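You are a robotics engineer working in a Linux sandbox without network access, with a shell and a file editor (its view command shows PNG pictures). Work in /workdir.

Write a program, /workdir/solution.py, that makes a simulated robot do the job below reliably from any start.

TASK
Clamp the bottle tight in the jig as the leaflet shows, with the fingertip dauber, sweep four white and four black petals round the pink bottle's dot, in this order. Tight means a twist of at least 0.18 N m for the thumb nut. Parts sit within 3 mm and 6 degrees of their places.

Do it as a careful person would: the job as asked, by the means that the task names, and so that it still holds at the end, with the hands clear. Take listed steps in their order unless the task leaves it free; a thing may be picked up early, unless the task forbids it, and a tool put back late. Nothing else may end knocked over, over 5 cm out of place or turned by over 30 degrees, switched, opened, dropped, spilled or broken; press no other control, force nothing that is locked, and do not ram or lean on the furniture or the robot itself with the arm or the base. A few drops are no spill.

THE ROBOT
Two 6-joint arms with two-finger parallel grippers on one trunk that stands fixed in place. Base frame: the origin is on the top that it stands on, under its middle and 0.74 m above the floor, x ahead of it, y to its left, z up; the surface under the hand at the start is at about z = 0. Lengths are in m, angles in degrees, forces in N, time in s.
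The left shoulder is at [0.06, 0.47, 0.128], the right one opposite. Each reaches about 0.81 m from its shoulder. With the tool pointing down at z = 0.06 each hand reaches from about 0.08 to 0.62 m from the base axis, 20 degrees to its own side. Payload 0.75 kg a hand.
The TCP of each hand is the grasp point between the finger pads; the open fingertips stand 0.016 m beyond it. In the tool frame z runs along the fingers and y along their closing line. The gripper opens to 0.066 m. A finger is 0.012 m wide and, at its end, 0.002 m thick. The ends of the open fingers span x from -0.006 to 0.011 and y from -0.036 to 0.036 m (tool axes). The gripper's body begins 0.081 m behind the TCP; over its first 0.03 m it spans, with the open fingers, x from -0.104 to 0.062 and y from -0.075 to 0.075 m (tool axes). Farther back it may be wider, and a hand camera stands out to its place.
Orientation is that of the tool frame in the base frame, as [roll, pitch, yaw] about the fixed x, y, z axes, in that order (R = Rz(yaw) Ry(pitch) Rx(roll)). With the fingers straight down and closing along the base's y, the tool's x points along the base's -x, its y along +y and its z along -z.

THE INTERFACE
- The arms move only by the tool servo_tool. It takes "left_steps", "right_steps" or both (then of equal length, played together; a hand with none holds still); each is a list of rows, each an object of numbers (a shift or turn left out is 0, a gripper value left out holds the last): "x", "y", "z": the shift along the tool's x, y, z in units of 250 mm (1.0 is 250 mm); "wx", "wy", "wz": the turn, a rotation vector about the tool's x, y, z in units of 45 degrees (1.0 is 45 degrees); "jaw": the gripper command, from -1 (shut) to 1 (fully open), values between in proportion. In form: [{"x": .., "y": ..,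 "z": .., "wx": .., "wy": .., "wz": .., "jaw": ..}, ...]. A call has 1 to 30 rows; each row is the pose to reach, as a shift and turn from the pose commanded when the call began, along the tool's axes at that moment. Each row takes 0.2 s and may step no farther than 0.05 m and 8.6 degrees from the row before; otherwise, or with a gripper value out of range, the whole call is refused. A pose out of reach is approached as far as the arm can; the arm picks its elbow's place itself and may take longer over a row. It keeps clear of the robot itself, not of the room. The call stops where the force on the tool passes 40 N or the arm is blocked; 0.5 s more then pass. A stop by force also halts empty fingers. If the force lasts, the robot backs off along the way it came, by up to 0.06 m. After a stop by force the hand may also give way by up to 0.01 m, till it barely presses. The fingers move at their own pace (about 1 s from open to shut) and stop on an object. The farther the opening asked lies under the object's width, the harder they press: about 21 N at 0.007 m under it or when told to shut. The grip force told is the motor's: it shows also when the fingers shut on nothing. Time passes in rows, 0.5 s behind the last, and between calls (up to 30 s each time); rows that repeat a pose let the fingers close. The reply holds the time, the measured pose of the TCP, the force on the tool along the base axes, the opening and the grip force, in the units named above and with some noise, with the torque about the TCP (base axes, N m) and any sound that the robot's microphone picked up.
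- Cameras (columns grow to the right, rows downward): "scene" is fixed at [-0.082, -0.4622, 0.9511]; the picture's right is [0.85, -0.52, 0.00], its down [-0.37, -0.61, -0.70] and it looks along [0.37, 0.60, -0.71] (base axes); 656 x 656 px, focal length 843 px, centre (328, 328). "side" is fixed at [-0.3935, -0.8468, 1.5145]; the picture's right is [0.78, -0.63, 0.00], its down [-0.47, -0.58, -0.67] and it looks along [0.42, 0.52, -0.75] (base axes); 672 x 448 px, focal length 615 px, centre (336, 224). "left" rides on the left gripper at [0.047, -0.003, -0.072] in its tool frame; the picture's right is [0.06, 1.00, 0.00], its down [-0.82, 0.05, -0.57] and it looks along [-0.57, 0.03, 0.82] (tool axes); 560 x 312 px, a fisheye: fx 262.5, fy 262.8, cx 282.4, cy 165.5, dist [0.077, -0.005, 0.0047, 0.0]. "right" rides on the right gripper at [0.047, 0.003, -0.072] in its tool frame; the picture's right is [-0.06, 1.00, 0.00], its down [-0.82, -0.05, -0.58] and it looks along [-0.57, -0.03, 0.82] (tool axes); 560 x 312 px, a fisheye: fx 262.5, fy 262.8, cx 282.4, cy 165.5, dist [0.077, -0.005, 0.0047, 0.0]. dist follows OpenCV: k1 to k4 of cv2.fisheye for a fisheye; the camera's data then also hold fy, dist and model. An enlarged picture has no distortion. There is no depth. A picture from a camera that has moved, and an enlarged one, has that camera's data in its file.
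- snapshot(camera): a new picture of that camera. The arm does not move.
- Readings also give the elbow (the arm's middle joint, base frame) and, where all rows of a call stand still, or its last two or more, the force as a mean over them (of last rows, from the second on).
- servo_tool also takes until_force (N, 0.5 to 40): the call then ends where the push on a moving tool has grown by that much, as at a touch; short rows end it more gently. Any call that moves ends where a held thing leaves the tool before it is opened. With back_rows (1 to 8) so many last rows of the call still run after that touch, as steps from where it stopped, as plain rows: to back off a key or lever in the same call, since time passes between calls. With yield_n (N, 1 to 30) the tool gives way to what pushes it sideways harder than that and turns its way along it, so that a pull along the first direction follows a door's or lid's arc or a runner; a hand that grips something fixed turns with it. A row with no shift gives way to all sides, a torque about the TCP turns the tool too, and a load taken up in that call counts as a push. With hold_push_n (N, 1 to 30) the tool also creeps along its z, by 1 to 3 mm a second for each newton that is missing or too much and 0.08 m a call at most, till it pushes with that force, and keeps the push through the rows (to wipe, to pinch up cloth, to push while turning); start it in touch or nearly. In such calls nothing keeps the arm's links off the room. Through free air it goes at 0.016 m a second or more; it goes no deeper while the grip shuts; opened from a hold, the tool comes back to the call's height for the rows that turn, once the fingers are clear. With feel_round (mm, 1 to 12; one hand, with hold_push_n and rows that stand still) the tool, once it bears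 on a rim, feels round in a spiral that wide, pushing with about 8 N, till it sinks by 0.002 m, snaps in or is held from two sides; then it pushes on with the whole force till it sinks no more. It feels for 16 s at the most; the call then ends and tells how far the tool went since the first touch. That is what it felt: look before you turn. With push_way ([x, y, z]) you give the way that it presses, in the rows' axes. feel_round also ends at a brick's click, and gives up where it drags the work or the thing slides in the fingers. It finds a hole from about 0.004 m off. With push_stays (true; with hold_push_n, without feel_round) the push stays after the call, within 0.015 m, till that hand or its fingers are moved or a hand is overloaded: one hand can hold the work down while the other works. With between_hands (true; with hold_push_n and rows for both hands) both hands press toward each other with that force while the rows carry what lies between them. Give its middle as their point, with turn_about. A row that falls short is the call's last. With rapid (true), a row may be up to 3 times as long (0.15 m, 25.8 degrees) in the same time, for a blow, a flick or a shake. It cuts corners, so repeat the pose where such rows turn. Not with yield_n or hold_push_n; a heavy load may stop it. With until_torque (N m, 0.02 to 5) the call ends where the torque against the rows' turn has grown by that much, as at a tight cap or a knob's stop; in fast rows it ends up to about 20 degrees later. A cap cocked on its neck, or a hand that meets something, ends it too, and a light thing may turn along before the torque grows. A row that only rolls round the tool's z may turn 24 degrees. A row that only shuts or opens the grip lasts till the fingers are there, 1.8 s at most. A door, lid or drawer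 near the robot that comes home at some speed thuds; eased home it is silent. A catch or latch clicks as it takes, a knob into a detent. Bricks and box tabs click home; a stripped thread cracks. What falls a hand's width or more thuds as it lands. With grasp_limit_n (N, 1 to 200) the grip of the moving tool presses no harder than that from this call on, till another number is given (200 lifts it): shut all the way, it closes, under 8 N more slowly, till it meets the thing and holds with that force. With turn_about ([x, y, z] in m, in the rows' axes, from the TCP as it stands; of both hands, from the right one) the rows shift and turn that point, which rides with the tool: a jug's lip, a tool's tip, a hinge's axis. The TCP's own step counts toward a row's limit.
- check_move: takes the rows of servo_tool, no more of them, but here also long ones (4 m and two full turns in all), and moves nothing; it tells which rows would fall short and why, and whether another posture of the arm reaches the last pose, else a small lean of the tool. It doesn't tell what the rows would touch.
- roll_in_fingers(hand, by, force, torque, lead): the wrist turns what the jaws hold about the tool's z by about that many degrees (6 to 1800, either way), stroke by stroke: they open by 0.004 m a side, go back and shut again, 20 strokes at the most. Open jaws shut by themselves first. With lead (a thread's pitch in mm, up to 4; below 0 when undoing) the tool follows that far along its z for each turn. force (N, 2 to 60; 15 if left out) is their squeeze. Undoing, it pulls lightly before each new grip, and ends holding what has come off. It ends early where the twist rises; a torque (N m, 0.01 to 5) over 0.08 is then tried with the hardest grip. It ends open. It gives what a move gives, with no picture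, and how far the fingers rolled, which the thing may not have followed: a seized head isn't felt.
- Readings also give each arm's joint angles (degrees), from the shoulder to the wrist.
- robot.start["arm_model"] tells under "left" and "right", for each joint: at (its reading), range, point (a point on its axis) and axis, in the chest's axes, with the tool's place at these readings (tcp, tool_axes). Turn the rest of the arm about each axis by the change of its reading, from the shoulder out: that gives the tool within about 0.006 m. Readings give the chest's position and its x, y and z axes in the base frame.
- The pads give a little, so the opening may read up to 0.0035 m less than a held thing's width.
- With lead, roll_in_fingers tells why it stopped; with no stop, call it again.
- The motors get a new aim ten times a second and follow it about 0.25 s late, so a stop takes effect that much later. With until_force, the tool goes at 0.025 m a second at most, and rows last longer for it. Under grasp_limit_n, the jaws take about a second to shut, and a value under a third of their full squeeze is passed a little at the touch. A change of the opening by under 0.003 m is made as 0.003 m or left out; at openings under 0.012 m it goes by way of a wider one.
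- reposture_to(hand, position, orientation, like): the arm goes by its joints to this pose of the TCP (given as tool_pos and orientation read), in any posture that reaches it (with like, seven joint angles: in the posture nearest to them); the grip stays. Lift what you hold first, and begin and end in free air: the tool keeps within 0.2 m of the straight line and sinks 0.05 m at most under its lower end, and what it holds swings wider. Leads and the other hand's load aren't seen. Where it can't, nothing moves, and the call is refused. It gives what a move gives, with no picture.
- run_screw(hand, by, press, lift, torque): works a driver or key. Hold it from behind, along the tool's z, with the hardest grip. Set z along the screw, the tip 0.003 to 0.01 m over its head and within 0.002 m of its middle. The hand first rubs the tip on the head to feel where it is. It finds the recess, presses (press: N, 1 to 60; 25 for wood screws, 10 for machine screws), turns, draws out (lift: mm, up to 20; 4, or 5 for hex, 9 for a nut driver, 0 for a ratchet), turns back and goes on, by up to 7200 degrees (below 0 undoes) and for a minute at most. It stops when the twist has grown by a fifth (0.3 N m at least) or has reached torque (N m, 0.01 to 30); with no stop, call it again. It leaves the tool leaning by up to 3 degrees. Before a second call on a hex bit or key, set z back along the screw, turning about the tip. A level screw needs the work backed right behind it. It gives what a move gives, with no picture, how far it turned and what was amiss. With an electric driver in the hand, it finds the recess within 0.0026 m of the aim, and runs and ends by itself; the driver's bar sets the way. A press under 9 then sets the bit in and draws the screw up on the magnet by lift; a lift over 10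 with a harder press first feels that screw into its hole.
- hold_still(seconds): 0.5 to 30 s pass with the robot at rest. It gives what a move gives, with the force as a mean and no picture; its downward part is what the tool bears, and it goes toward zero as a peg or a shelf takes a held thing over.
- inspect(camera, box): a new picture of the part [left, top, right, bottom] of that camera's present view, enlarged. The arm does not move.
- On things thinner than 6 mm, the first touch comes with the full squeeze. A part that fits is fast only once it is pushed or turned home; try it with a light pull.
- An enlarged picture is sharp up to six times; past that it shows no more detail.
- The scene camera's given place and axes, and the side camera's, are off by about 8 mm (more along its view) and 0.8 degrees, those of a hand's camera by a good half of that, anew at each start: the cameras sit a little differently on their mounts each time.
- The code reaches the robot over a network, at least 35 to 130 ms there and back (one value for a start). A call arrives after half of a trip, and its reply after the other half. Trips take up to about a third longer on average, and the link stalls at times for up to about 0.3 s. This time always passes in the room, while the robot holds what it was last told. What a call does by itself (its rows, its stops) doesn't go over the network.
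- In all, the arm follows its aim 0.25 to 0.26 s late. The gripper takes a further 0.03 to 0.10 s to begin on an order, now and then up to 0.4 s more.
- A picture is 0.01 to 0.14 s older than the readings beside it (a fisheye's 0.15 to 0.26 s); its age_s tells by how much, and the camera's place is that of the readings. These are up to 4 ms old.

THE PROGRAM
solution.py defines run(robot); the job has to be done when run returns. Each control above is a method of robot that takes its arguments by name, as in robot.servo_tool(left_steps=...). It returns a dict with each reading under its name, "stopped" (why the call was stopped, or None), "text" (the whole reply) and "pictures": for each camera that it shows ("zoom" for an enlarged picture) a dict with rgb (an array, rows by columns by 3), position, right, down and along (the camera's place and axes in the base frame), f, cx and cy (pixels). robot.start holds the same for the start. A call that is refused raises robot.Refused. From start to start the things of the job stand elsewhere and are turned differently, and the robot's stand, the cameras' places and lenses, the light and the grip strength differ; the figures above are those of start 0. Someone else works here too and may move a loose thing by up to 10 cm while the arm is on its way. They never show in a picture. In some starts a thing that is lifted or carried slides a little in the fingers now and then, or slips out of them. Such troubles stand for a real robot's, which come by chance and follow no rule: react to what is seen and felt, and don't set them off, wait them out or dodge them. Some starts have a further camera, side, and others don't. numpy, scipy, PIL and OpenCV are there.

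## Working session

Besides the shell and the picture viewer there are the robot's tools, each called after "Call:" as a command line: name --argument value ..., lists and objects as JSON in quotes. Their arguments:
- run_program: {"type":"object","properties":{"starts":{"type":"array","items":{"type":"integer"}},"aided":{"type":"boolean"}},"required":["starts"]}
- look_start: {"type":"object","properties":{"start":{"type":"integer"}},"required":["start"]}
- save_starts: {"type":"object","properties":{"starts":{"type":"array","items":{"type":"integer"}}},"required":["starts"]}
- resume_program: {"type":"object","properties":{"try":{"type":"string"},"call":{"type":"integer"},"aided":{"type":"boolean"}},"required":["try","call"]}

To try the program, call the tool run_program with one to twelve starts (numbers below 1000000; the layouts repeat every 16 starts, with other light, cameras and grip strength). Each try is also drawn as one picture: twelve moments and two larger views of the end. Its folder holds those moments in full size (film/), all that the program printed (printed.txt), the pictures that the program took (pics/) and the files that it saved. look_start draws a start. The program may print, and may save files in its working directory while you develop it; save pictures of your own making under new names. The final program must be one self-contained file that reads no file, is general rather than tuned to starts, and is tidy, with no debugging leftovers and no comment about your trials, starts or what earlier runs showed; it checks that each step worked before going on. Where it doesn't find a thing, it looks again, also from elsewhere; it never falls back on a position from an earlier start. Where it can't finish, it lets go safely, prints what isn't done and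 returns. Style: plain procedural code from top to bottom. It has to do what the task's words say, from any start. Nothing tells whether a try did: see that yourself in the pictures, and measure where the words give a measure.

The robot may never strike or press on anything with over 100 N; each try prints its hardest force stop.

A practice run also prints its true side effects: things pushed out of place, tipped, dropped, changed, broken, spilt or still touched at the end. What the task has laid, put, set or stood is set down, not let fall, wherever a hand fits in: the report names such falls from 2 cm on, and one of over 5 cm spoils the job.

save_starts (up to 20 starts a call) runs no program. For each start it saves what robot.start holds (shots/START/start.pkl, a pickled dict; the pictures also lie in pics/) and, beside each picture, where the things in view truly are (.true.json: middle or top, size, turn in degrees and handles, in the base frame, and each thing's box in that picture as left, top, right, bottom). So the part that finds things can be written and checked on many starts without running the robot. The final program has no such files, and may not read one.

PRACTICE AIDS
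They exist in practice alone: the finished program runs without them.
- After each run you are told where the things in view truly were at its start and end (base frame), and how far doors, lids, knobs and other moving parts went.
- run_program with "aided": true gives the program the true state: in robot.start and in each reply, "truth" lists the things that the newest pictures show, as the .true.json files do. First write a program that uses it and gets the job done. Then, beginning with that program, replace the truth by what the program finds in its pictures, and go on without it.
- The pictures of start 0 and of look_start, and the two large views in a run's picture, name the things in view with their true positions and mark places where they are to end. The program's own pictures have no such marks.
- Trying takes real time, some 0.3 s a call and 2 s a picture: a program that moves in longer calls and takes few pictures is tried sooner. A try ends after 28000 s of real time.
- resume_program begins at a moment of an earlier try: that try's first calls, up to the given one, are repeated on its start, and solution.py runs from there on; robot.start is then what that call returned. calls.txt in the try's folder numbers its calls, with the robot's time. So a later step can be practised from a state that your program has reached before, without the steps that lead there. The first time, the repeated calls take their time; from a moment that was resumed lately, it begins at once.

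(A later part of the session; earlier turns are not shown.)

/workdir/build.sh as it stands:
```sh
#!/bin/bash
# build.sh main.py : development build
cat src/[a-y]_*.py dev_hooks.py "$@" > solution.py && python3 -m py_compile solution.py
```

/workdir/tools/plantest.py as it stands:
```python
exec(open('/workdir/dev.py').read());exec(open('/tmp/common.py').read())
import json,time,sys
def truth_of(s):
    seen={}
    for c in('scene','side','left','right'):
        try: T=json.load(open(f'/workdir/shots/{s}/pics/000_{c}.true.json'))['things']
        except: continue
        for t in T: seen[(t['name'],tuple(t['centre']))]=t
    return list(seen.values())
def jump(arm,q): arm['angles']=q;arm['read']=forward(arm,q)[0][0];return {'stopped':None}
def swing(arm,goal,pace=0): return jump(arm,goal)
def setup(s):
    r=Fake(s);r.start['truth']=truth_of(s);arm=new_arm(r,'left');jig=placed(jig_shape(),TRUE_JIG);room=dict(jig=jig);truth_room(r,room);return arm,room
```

```bash
cd /workdir && cat dev_hooks.py dev.py /tmp/common.py /tmp/x4.py /tmp/p2.py
```

```text
import pickle
np.set_printoptions(precision=2,suppress=True,linewidth=200)
RECORDS=[];KEPT=[0]
def debug(*a): print(*a,flush=True)
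def show(v): return np.r_[v[:3]/MM,v[3:]/DEG]
def gap(A,B): return show(to_vector(inv(A)@B))
def draw(view,camera,things,blockers=(),scale=2,col=(255,0,0)):
    im=cv2.resize(view['rgb'],None,fx=scale,fy=scale,interpolation=cv2.INTER_CUBIC)
    for t in things:
        e=visible_edges(view,camera,t,list(things)+list(blockers))
        if not len(e): continue
        px,n=traces(view,inv(camera)@t['pose'],e)
        o,s=nearest_steps(view,px,n,2)
        for p,oo,ss in zip((px+0.5)*scale-0.5,o,s):
            cv2.circle(im,(int(round(p[0]*16)),int(round(p[1]*16))),12,(0,255,0) if abs(oo)<1.2 and ss>0.055 else col,-1,cv2.LINE_AA,4)
    return im
def keep(name,view,camera,things,blockers=()):
    KEPT[0]+=1
    cv2.imwrite('k%03d_%s.jpg'%(KEPT[0],name),draw(view,camera,things,blockers,2 if view.get('model')=='fisheye' else 1)[...,::-1])
    print('   [k%03d]'%KEPT[0])
def record(name,arm,view,**more):
    RECORDS.append(dict(name=name,side=arm['side'],view={k:x for k,x in view.items() if k!='image'},tool=hand_pose(arm),mount=arm['mount'],angles=arm['angles'],read=arm['read'],opening=arm['opening'],errors=arm['errors'],**more))
def dump():
    pickle.dump(RECORDS,open('records.pkl','wb'))
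class Counter:
    def __init__(s,r): s.r=r; s.n=0; s.start=r.start; s.Refused=r.Refused
    def __getattr__(s,k):
        f=getattr(s.r,k)
        def g(**kw):
            s.n+=1; return f(**kw)
        return g
def save_state(name,robot,**state):
    def strip(o):
        return {k:(None if k in('robot','reply') else v) for k,v in o.items()} if isinstance(o,dict) and 'robot' in o else o
    pickle.dump({k:strip(v) for k,v in state.items()},open('state_%s.pkl'%name,'wb'))
    print('STATE',name,'after call',robot.n,flush=True)
import glob
for f in sorted(glob.glob('/workdir/src/[a-y]_*.py')): exec(compile(open(f).read(),f,'exec'))
exec(open('/workdir/dev_hooks.py').read())
from PIL import Image
def readpose(r,h): return pose(r[h+'_tool_pos'],Rotation.from_euler('xyz',r[h+'_orientation'],degrees=True).as_matrix())
def tile(ims,out,cols):
    h=max(i.shape[0] for i in ims);w=max(i.shape[1] for i in ims)
    M=np.zeros((h*((len(ims)+cols-1)//cols),w*cols,3),np.uint8)
    for k,i in enumerate(ims): M[(k//cols)*h:(k//cols)*h+i.shape[0],(k%cols)*w:(k%cols)*w+i.shape[1]]=i
    Image.fromarray(M).save(out)
class Fake:
    def __init__(s,n): s.start=pickle.load(open(f'/workdir/shots/{n}/start.pkl','rb'))
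    def snapshot(s,camera): return s.start

NAMES={'bottle saddle':SADDLE,'end stop':STOP,'neck rest':REST,'clamp bar':BAR,'thumb nut':NUT,'pink bottle':BOTTLE}
TRUE_JIG=shift(0.28,0.11)
def truth_room(robot,room):
    F=room['jig']['pose']@inv(TRUE_JIG)
    room['parts']=[]
    for t in robot.start['truth']:
        if t['name'] in NAMES:
            k=NAMES[t['name']]
            T=shift(t['centre'][0],t['centre'][1],t['foot_top_z'][0])@turn('z',t['yaw']+90) if k is not BOTTLE else shift(*t['centre'])
            room['parts'].append({**placed(k['shape'],F@T),'kind':k})
    room['fixtures']=[room['jig'],placed(rack_shape(),F@shift(0.43,0.41))]
    room['walls']=[placed(shape([],[block((-600,900),(622,900),(-10,900)),block((-600,900),(575,900),(250,900)),solid([(x,y,z) for x,z in((530,0),(610,270),(900,0),(900,270)) for y in(-600,340)]),solid([(x,y,z) for x,z in((580,0),(630,270),(900,0),(900,270)) for y in(340,700)])]),F)]
def survey_views(arm,room):
    for bearing,radius,lean in((-2,0.27,25),(-22,0.27,25),(-42,0.27,25),(-62,0.27,25),(-82,0.27,25),(-50,0.42,10),(-28,0.42,10),(-5,0.40,10)):
        T=pose(arm['foot']+arm['errors'][10:]*MM)@turn('z',bearing)@shift(radius,0,0.25)@turn('y',lean)@DOWN
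        travel(arm,room,T); record('survey',arm,snapshot(arm))
def where(room,T): return gap(room['jig']['pose'],T)
def run(robot):
    robot=Counter(robot)
    left=new_arm(robot,'left')
    jig=find_jig(robot)
    room=dict(jig=jig,fixtures=[jig],parts=[],walls=[])
    try:
        calibrate_on_jig(left,room)
        print('jig in base',jig['pose'][:3,3]/MM-left['errors'][10:])
        survey_views(left,room)
        truth_room(robot,room)
        save_state('a',robot,left=left,room=room)
        part=[p for p in room['parts'] if p['kind'] is SADDLE][-1]
        place=take(left,room,part,jig['pose']@shift(0,-0.105,SLOT_FLOOR*MM))
        travel(left,room,shift(z=0.035)@place@inv(left['grip']))
        v=snapshot(left);sight_load(left,v);sight_jig(left,room,v);keep('jig',v,hand_pose(left)@left['mount'],[jig],own_blockers(left,hand_pose(left)))
        ok=settle(left,shift(z=0.014)@place,(0.7,0.7,1.5),0.6,point=left['grip']);print(ok,gap(place,hand_pose(left)@left['grip']))
        v=snapshot(left);sight_load(left,v);sight_jig(left,room,v);keep('jig',v,hand_pose(left)@left['mount'],[jig],own_blockers(left,hand_pose(left)))
        print(gap(place,hand_pose(left)@left['grip']))
        ok=settle(left,shift(z=0.012)@place,(0.5,0.4,1.0),0.5,point=left['grip']);print(ok,gap(place,hand_pose(left)@left['grip']))
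        save_state('b',robot,left=left,room=room,place=place)
        down=inv(hand_pose(left))[:3,:3]@[0,0,-1]
        r=play(left,[{}]*3,hold_push_n=6,feel_round=3,push_way=[float(x) for x in down]);print(r['text'])
        print(gap(place,hand_pose(left)@left['grip']))
        v=snapshot(left);sight_load(left,v);sight_jig(left,room,v)
        print(gap(place,hand_pose(left)@left['grip']))
        set_opening(left,26,4);left['load']=None
        glide(left,shift(z=0.05)@hand_pose(left));snapshot(left)
    except Failed as e: print('FAILED',e)
    finally: dump()
exec(open('/workdir/tools/plantest.py').read())
LOG=[]
def debug(*a): LOG.append(a)
for s in map(int,sys.argv[1:]):
    arm,room=setup(s);J=TRUE_JIG
    steps=[(SADDLE,shift(0,-.105,.008)),(SADDLE,shift(0,-.015,.008)),(STOP,shift(0,-.154,.008)),(STOP,shift(0,.154,.008)),(REST,shift(0,.09,.018)),(BOTTLE,shift(0,0,.074)),(BAR,shift(0,.09,.092)),(NUT,shift(.036,.09,.106)),(NUT,shift(-.036,.09,.106))]
    for k,P in steps:
        part=[p for p in room['parts'] if p['kind'] is k and 'done' not in p][0];t=time.time();LOG.clear();place=J@P;p0=part['pose'][:2,3]
        try:
          if k is not BOTTLE:
            part['pose'],place,grip,roll=plan_grasp(arm,room,part,J@P);arm['opening']=k['width']+12
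            travel(arm,room,part['pose']@grip@roll@shift(z=-0.06))
            c=clearance(arm,room,angles_for(arm,part['pose']@grip@roll),obstacles(arm,room,part),arm['opening'])
            jump(arm,angles_for(arm,shift(z=0.02)@part['pose']@grip@roll));arm['load']=part;arm['grip']=inv(grip);arm['opening']=k['width']
            travel(arm,room,shift(z=0.03 if k is not REST else 0.115)@place@grip if k not in(BAR,NUT) else shift(z=0.04)@place@grip)
            arm['load']=None;part['pose']=place;jump(arm,angles_for(arm,shift(z=0.03)@place@grip))
            print(s,k['name'],p0,np.array(LOG[0][1]),'clear %.1f'%(c/MM),[(l[1],l[3]) for l in LOG[1:]],'%.1fs'%(time.time()-t),flush=True)
        except Failed as e: print(s,k['name'],p0,'FAILED',e,LOG[0][1]);arm['load']=None
        part['pose']=place;part['done']=1
```

```bash
cd /workdir && cat tools/plantest.py; ls shots; ls start0/pics; cat mont.py
```

```text
exec(open('/workdir/dev.py').read());exec(open('/tmp/common.py').read())
import json,time,sys
def truth_of(s):
    seen={}
    for c in('scene','side','left','right'):
        try: T=json.load(open(f'/workdir/shots/{s}/pics/000_{c}.true.json'))['things']
        except: continue
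        for t in T: seen[(t['name'],tuple(t['centre']))]=t
    return list(seen.values())
def jump(arm,q): arm['angles']=q;arm['read']=forward(arm,q)[0][0];return {'stopped':None}
def swing(arm,goal,pace=0): return jump(arm,goal)
def setup(s):
    r=Fake(s);r.start['truth']=truth_of(s);arm=new_arm(r,'left');jig=placed(jig_shape(),TRUE_JIG);room=dict(jig=jig);truth_room(r,room);return arm,room
0
1
10
11
12
13
14
15
2
3
4
5
6
7
8
9
000_left.json
000_left.png
000_right.json
000_right.png
000_scene.json
000_scene.png
000_side.json
000_side.png
import sys
from PIL import Image
def mont(files,out,cols,scale=1.0):
    ims=[Image.open(f).convert('RGB') for f in files]
    ims=[i.resize((int(i.width*scale),int(i.height*scale)),Image.LANCZOS) for i in ims]
    w=max(i.width for i in ims);h=max(i.height for i in ims)
    rows=(len(ims)+cols-1)//cols
    M=Image.new('RGB',(w*cols,h*rows))
    for k,i in enumerate(ims): M.paste(i,((k%cols)*w,(k//cols)*h))
    M.save(out)
if __name__=='__main__':
    mont(sys.argv[4:],sys.argv[1],int(sys.argv[2]),float(sys.argv[3]))
```

View /workdir/start0/pics/000_scene.png

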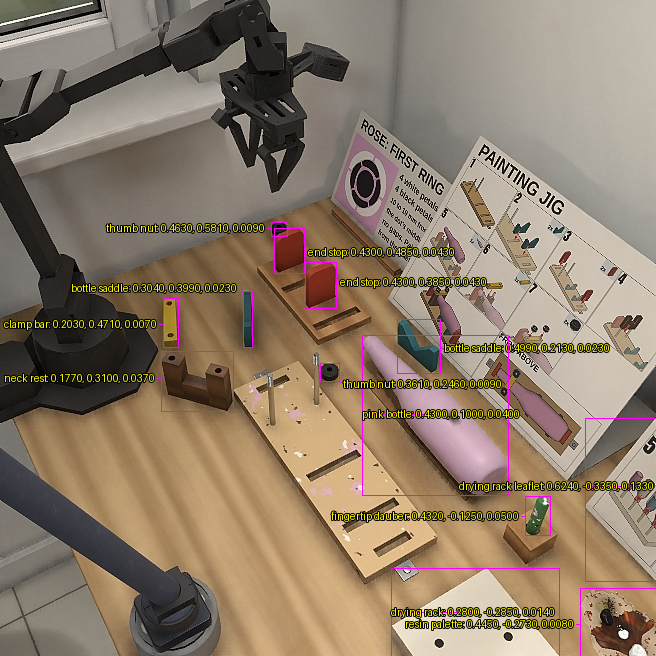

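View /workdir/start0/pics/000_side.png

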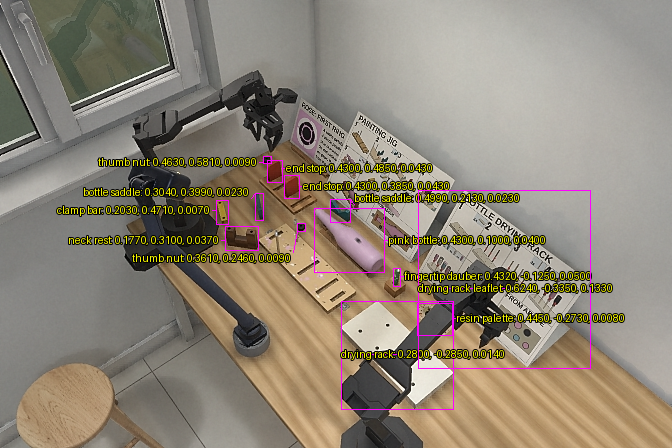

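```bash
cd /workdir && cat > /tmp/l.py <<'E'
exec(open('/workdir/tools/plantest.py').read())
for s in range(16):
    T=truth_of(s)
    print(s,' | '.join('%s %d,%d,%d@%d'%(t['name'].split()[-1],t['centre'][0]*1000,t['centre'][1]*1000,t['foot_top_z'][0]*1000,t['yaw']) for t in sorted(T,key=lambda t:t['name']) if 'leaflet' not in t['name'] and 'rack' not in t['name']))
print(truth_of(0)[0])
E
python3 /tmp/l.py; ./build.sh /tmp/common.py /tmp/x4.py
```

```text
0 saddle 499,213,0@6 | saddle 304,399,0@152 | bar 203,471,0@158 | stop 430,485,4@-90 | stop 430,385,4@-90 | dauber 432,-125,4@-90 | rest 177,310,0@-140 | bottle 430,100,3@0 | palette 445,-273,0@82 | nut 361,246,0@-58 | nut 463,581,0@-14
1 saddle 369,304,0@68 | saddle 310,461,0@-38 | bar 126,354,0@116 | stop 430,485,4@-90 | stop 430,385,4@-90 | dauber 432,-125,4@-90 | rest 462,560,0@-70 | bottle 430,100,3@0 | palette 461,-279,0@85 | nut 347,161,0@160 | nut 326,555,0@-57
2 saddle 284,468,0@129 | saddle 357,154,0@157 | bar 388,556,0@-24 | stop 430,485,4@-90 | stop 430,385,4@-90 | dauber 432,-125,4@-90 | rest 202,376,0@78 | bottle 430,100,3@0 | palette 442,-254,0@99 | nut 339,364,0@77 | nut 318,530,0@-18
3 saddle 354,310,0@-164 | saddle 395,562,0@116 | bar 291,521,0@86 | stop 430,485,4@-90 | stop 430,385,4@-90 | dauber 432,-125,4@-90 | rest 314,436,0@-29 | bottle 430,100,3@0 | palette 420,-230,0@93 | nut 157,269,0@-81 | nut 168,352,0@146
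4 saddle 300,547,0@85 | saddle 339,398,0@-89 | bar 213,516,0@153 | stop 430,485,4@-90 | stop 430,385,4@-90 | dauber 432,-125,4@-90 | rest 199,275,0@-33 | bottle 430,100,3@0 | palette 426,-295,0@81 | nut 337,442,0@-75 | nut 153,356,0@-85
5 saddle 105,258,0@15 | saddle 440,570,0@-126 | bar 232,460,0@-83 | stop 430,485,4@-90 | stop 430,385,4@-90 | dauber 432,-125,4@-90 | rest 283,346,0@71 | bottle 430,100,3@0 | palette 442,-235,0@77 | nut 358,274,0@-19 | nut 234,580,0@-96
6 saddle 435,574,0@-80 | saddle 305,396,0@165 | bar 325,564,0@-82 | stop 430,485,4@-90 | stop 430,385,4@-90 | dauber 432,-125,4@-90 | rest 223,450,0@-35 | bottle 430,100,3@0 | palette 456,-229,0@98 | nut 295,502,0@156 | nut 109,269,0@45
7 saddle 320,441,0@58 | saddle 219,518,0@6 | bar 502,534,0@-178 | stop 430,485,4@-90 | stop 430,385,4@-90 | dauber 432,-125,4@-90 | rest 122,347,0@133 | bottle 430,100,3@0 | palette 462,-232,0@90 | nut 220,357,0@-105 | nut 167,181,0@65
8 saddle 156,187,0@-94 | saddle 477,555,0@-106 | bar 290,554,0@-53 | stop 430,485,4@-90 | stop 430,385,4@-90 | dauber 432,-125,4@-90 | rest 292,385,0@-86 | bottle 430,100,3@0 | palette 429,-293,0@75 | nut 78,330,0@-169 | nut 351,58,0@-117
9 saddle 424,276,0@97 | saddle 430,335,4@-90 | bar 242,548,0@87 | stop 430,485,4@-90 | stop 430,385,4@-90 | dauber 432,-125,4@-90 | rest 331,392,0@45 | bottle 430,100,3@0 | palette 437,-267,0@56 | nut 142,250,0@7 | nut 314,491,0@43
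10 saddle 312,414,0@21 | saddle 146,332,0@-2 | bar 455,570,0@-131 | stop 430,485,4@-90 | stop 430,385,4@-90 | dauber 432,-125,4@-90 | rest 370,556,0@-18 | bottle 430,100,3@0 | palette 433,-262,0@104 | nut 243,563,0@66 | nut 300,337,0@48
11 saddle 509,554,0@-126 | saddle 276,453,0@148 | bar 80,225,0@-15 | stop 430,485,4@-90 | stop 430,385,4@-90 | dauber 432,-125,4@-90 | rest 330,314,0@25 | bottle 430,100,3@0 | palette 447,-266,0@112 | nut 418,275,0@76 | nut 212,525,0@169
12 saddle 423,564,0@-116 | saddle 259,381,0@-17 | bar 316,535,0@-94 | stop 430,485,4@-90 | stop 430,385,4@-90 | dauber 432,-125,4@-90 | rest 351,299,0@-112 | bottle 430,100,3@0 | palette 424,-280,0@89 | nut 258,476,0@143 | nut 354,102,0@-43
13 saddle 110,187,0@165 | saddle 357,260,0@-4 | bar 270,537,0@31 | stop 430,485,4@-90 | stop 430,385,4@-90 | dauber 432,-125,4@-90 | rest 228,434,0@-103 | bottle 430,100,3@0 | palette 417,-270,0@94 | nut 494,538,0@-174 | nut 453,289,0@67
14 saddle 374,563,0@175 | saddle 321,336,0@-122 | bar 147,301,0@-86 | stop 430,485,4@-90 | stop 430,385,4@-90 | dauber 432,-125,4@-90 | rest 329,439,0@-63 | bottle 430,100,3@0 | palette 425,-259,0@97 | nut 235,531,0@-94 | nut 426,565,0@-12
15 saddle 345,256,0@168 | saddle 457,280,0@78 | bar 282,515,0@-75 | stop 430,485,4@-90 | stop 430,385,4@-90 | dauber 432,-125,4@-90 | rest 331,415,0@21 | bottle 430,100,3@0 | palette 451,-260,0@92 | nut 142,289,0@105 | nut 246,407,0@159
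{'name': 'bottle saddle', 'centre': [0.499, 0.213, 0.023], 'size': [0.012, 0.08, 0.046], 'yaw': 6.0, 'tilt': 0, 'foot_top_z': [0.0, 0.046]}
```

Call:
run_program --starts '[0]' --aided true

```text
start 0: the program ran to its end; ended at 140 s after 82 calls; force stops 0; side effects: none; picture: runs/010_start0/film.png
truly, at the start (base frame, m): bottle saddle middle [0.499, 0.213, 0.023], turned 6.0 degrees; end stop middle [0.43, 0.485, 0.043], turned -90.0 degrees; bottle saddle middle [0.304, 0.399, 0.023], turned 152.0 degrees; end stop middle [0.43, 0.385, 0.043], turned -90.0 degrees; neck rest middle [0.177, 0.31, 0.037], turned -140.0 degrees; clamp bar middle [0.203, 0.471, 0.007], turned 158.0 degrees; pink bottle middle [0.43, 0.1, 0.04], turned 0.0 degrees; thumb nut middle [0.361, 0.246, 0.009], turned -58.0 degrees; thumb nut middle [0.463, 0.581, 0.009], turned -14.0 degrees; fingertip dauber middle [0.432, -0.125, 0.05], turned -90.0 degrees; drying rack middle [0.28, -0.285, 0.014], turned -90.0 degrees; resin palette middle [0.445, -0.273, 0.008], turned 82.0 degrees; drying rack leaflet middle [0.624, -0.335, 0.133], turned -90.0 degrees
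truly, at the end (base frame, m): bottle saddle middle [0.499, 0.213, 0.023], turned 6.0 degrees; end stop middle [0.43, 0.485, 0.043], turned -90.0 degrees; bottle saddle middle [0.275, 0.005, 0.029], turned 90.0 degrees; end stop middle [0.43, 0.385, 0.043], turned -90.0 degrees; neck rest middle [0.177, 0.31, 0.037], turned -140.0 degrees; clamp bar middle [0.203, 0.471, 0.007], turned 158.0 degrees; pink bottle middle [0.43, 0.1, 0.04], turned 0.0 degrees; thumb nut middle [0.361, 0.246, 0.009], turned -58.0 degrees; thumb nut middle [0.463, 0.581, 0.009], turned -14.0 degrees; fingertip dauber middle [0.432, -0.125, 0.05], turned -90.0 degrees; drying rack middle [0.28, -0.285, 0.014], turned -90.0 degrees; resin palette middle [0.445, -0.273, 0.008], turned 82.0 degrees; jig leaflet middle [0.629, 0.128, 0.133], turned -89.0 degrees; drying rack leaflet middle [0.624, -0.335, 0.133], turned -90.0 degrees
9 of 672 [-1.22  0.71  0.55  0.5  -0.11 -0.07]
jig match 0.90 of 654 [-1.    0.33 -0.04  0.1  -0.21 -0.03]
jig match 0.98 of 660 [-1.   -0.06 -0.67  0.28  0.07  0.19]
errors [-1.17  0.4  -0.47  2.98 -1.14 -0.93 -0.06 -0.05 -0.66 -0.12 -3.97  3.76 -0.26]
jig in base [282.96 107.39   0.26]
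STATE a after call 44
grasp (np.float64(1.518880860784084), 0, 0, 0, 0) {(0, 0): (np.float64(0.6765031990568141), 180), (1, 0): (np.float64(0.6848182971074556), 180)}
saddle match 0.95 of 220 [-3.89  4.72 -0.41 -0.25  0.01  0.37]
   [k001]
saddle match 0.98 of 277 [ 0.16  0.48  0.61 -0.34  0.04  0.21]
   [k002]
settled True [-1.2   0.33 -0.79 -0.14 -0.06 -0.35]
closed 10.9 21.3
load match 0.96 of 221 [-0.13 -0.44  0.38 -0.26 -0.08  0.54]
   [k003]
load match 0.99 of 220 [-0.08 -0.08 -0.04 -0.11  0.07 -0.02]
   [k004]
way after 2 with 2 vias; ends [21. 21.]
load match 0.99 of 195 [-0.   -0.1  -0.02 -0.21 -0.07  0.02]
   [k005]
jig match 0.92 of 366 [ 0.27  0.16  0.66  0.36 -0.04  0.12]
   [k006]
True [-0.27  0.67 14.48  0.3  -0.07 -0.09]
load match 0.97 of 193 [ 0.41 -0.02  0.64 -0.07 -0.12  0.06]
   [k007]
jig match 0.94 of 255 [-0.04  0.06  0.07 -0.07  0.    0.05]
   [k008]
[ 0.11  0.55 15.05  0.17 -0.19 -0.09]
False [ 0.68 -0.13 12.71 -0.24 -0.1  -0.08]
STATE b after call 77
t: 135.9
left_tool_pos: [0.2613, 0.0082, 0.044]
left_orientation: [178.1, 2.5, 179.0]
left_force: [1.8, -7.0, 3.5]
left_mean force: [0.62, -1.82, 7.14]
left_moment: [0.29, -0.06, 0.04]
left_opening: 0.0109
left_grip_force: 20.8
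left_joint angles: [67.6, 35.2, 0.0, 73.3, -3.1, 72.3, 67.6]
left_elbow: [0.144, 0.2649, 0.339]
right_tool_pos: [0.3011, -0.4701, 0.3247]
right_orientation: [179.7, -0.7, 179.8]
right_force: [0.4, 0.8, 1.0]
right_mean force: [-0.03, 0.02, 0.02]
right_moment: [0.01, 0.0, -0.02]
right_opening: 0.0661
right_grip_force: 0.1
right_joint angles: [-0.3, -19.0, 0.0, 90.9, 0.3, 108.8, 0.0]
right_elbow: [0.018, -0.4701, 0.4311]
left joints allow a turn about the tool's z of: [240.0, -100.0]
the left tool went since the first touch: [-0.0009, 0.0024, -0.0127]
chest position: [-0.0, -0.0001, 0.1281]
chest axes: [[1.0, 0.0, 0.0], [0.0, 1.0, 0.0], [0.0, 0.0, 1.0]]
stopped in row 3 (left hand): it sank and bears again, or is held from two sides; the commanded pose is now the measured one
[-0.22  0.95 -1.72  0.65  0.45 -0.03]
load match 0.93 of 191 [-0.13 -0.04  0.23 -0.07 -0.27  0.02]
   [k009]
jig match 0.96 of 228 [-0.09 -0.02  0.18 -0.21  0.08 -0.03]
[-0.38  0.78 -1.7   0.37  0.1   0.02]
```

```bash
cd /workdir && ls runs/010_start0 runs/010_start0/pics | head -60; python3 mont.py /tmp/m.png 2 0.8 runs/010_start0/k002_part.jpg runs/010_start0/k004_load.jpg runs/010_start0/k008_jig.jpg runs/010_start0/k009_load.jpg
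```

```text
runs/010_start0:
calls.txt
film
film.png
k001_part.jpg
k002_part.jpg
k003_load.jpg
k004_load.jpg
k005_load.jpg
k006_jig.jpg
k007_load.jpg
k008_jig.jpg
k009_load.jpg
pics
printed.txt
records.pkl
solution.py
state_a.pkl
state_b.pkl

runs/010_start0/pics:
000_left.json
000_left.png
000_right.json
000_right.png
000_scene.json
000_scene.png
000_side.json
000_side.png
001_scene.json
001_scene.png
005_left.json
005_left.png
006_zoom.json
006_zoom.png
008_left.json
008_left.png
009_zoom.json
009_zoom.png
012_left.json
012_left.png
013_zoom.json
013_zoom.png
014_left.json
014_left.png
018_left.json
018_left.png
021_left.json
021_left.png
024_left.json
024_left.png
028_left.json
028_left.png
032_left.json
032_left.png
036_left.json
036_left.png
039_left.json
039_left.png
041_left.json
```

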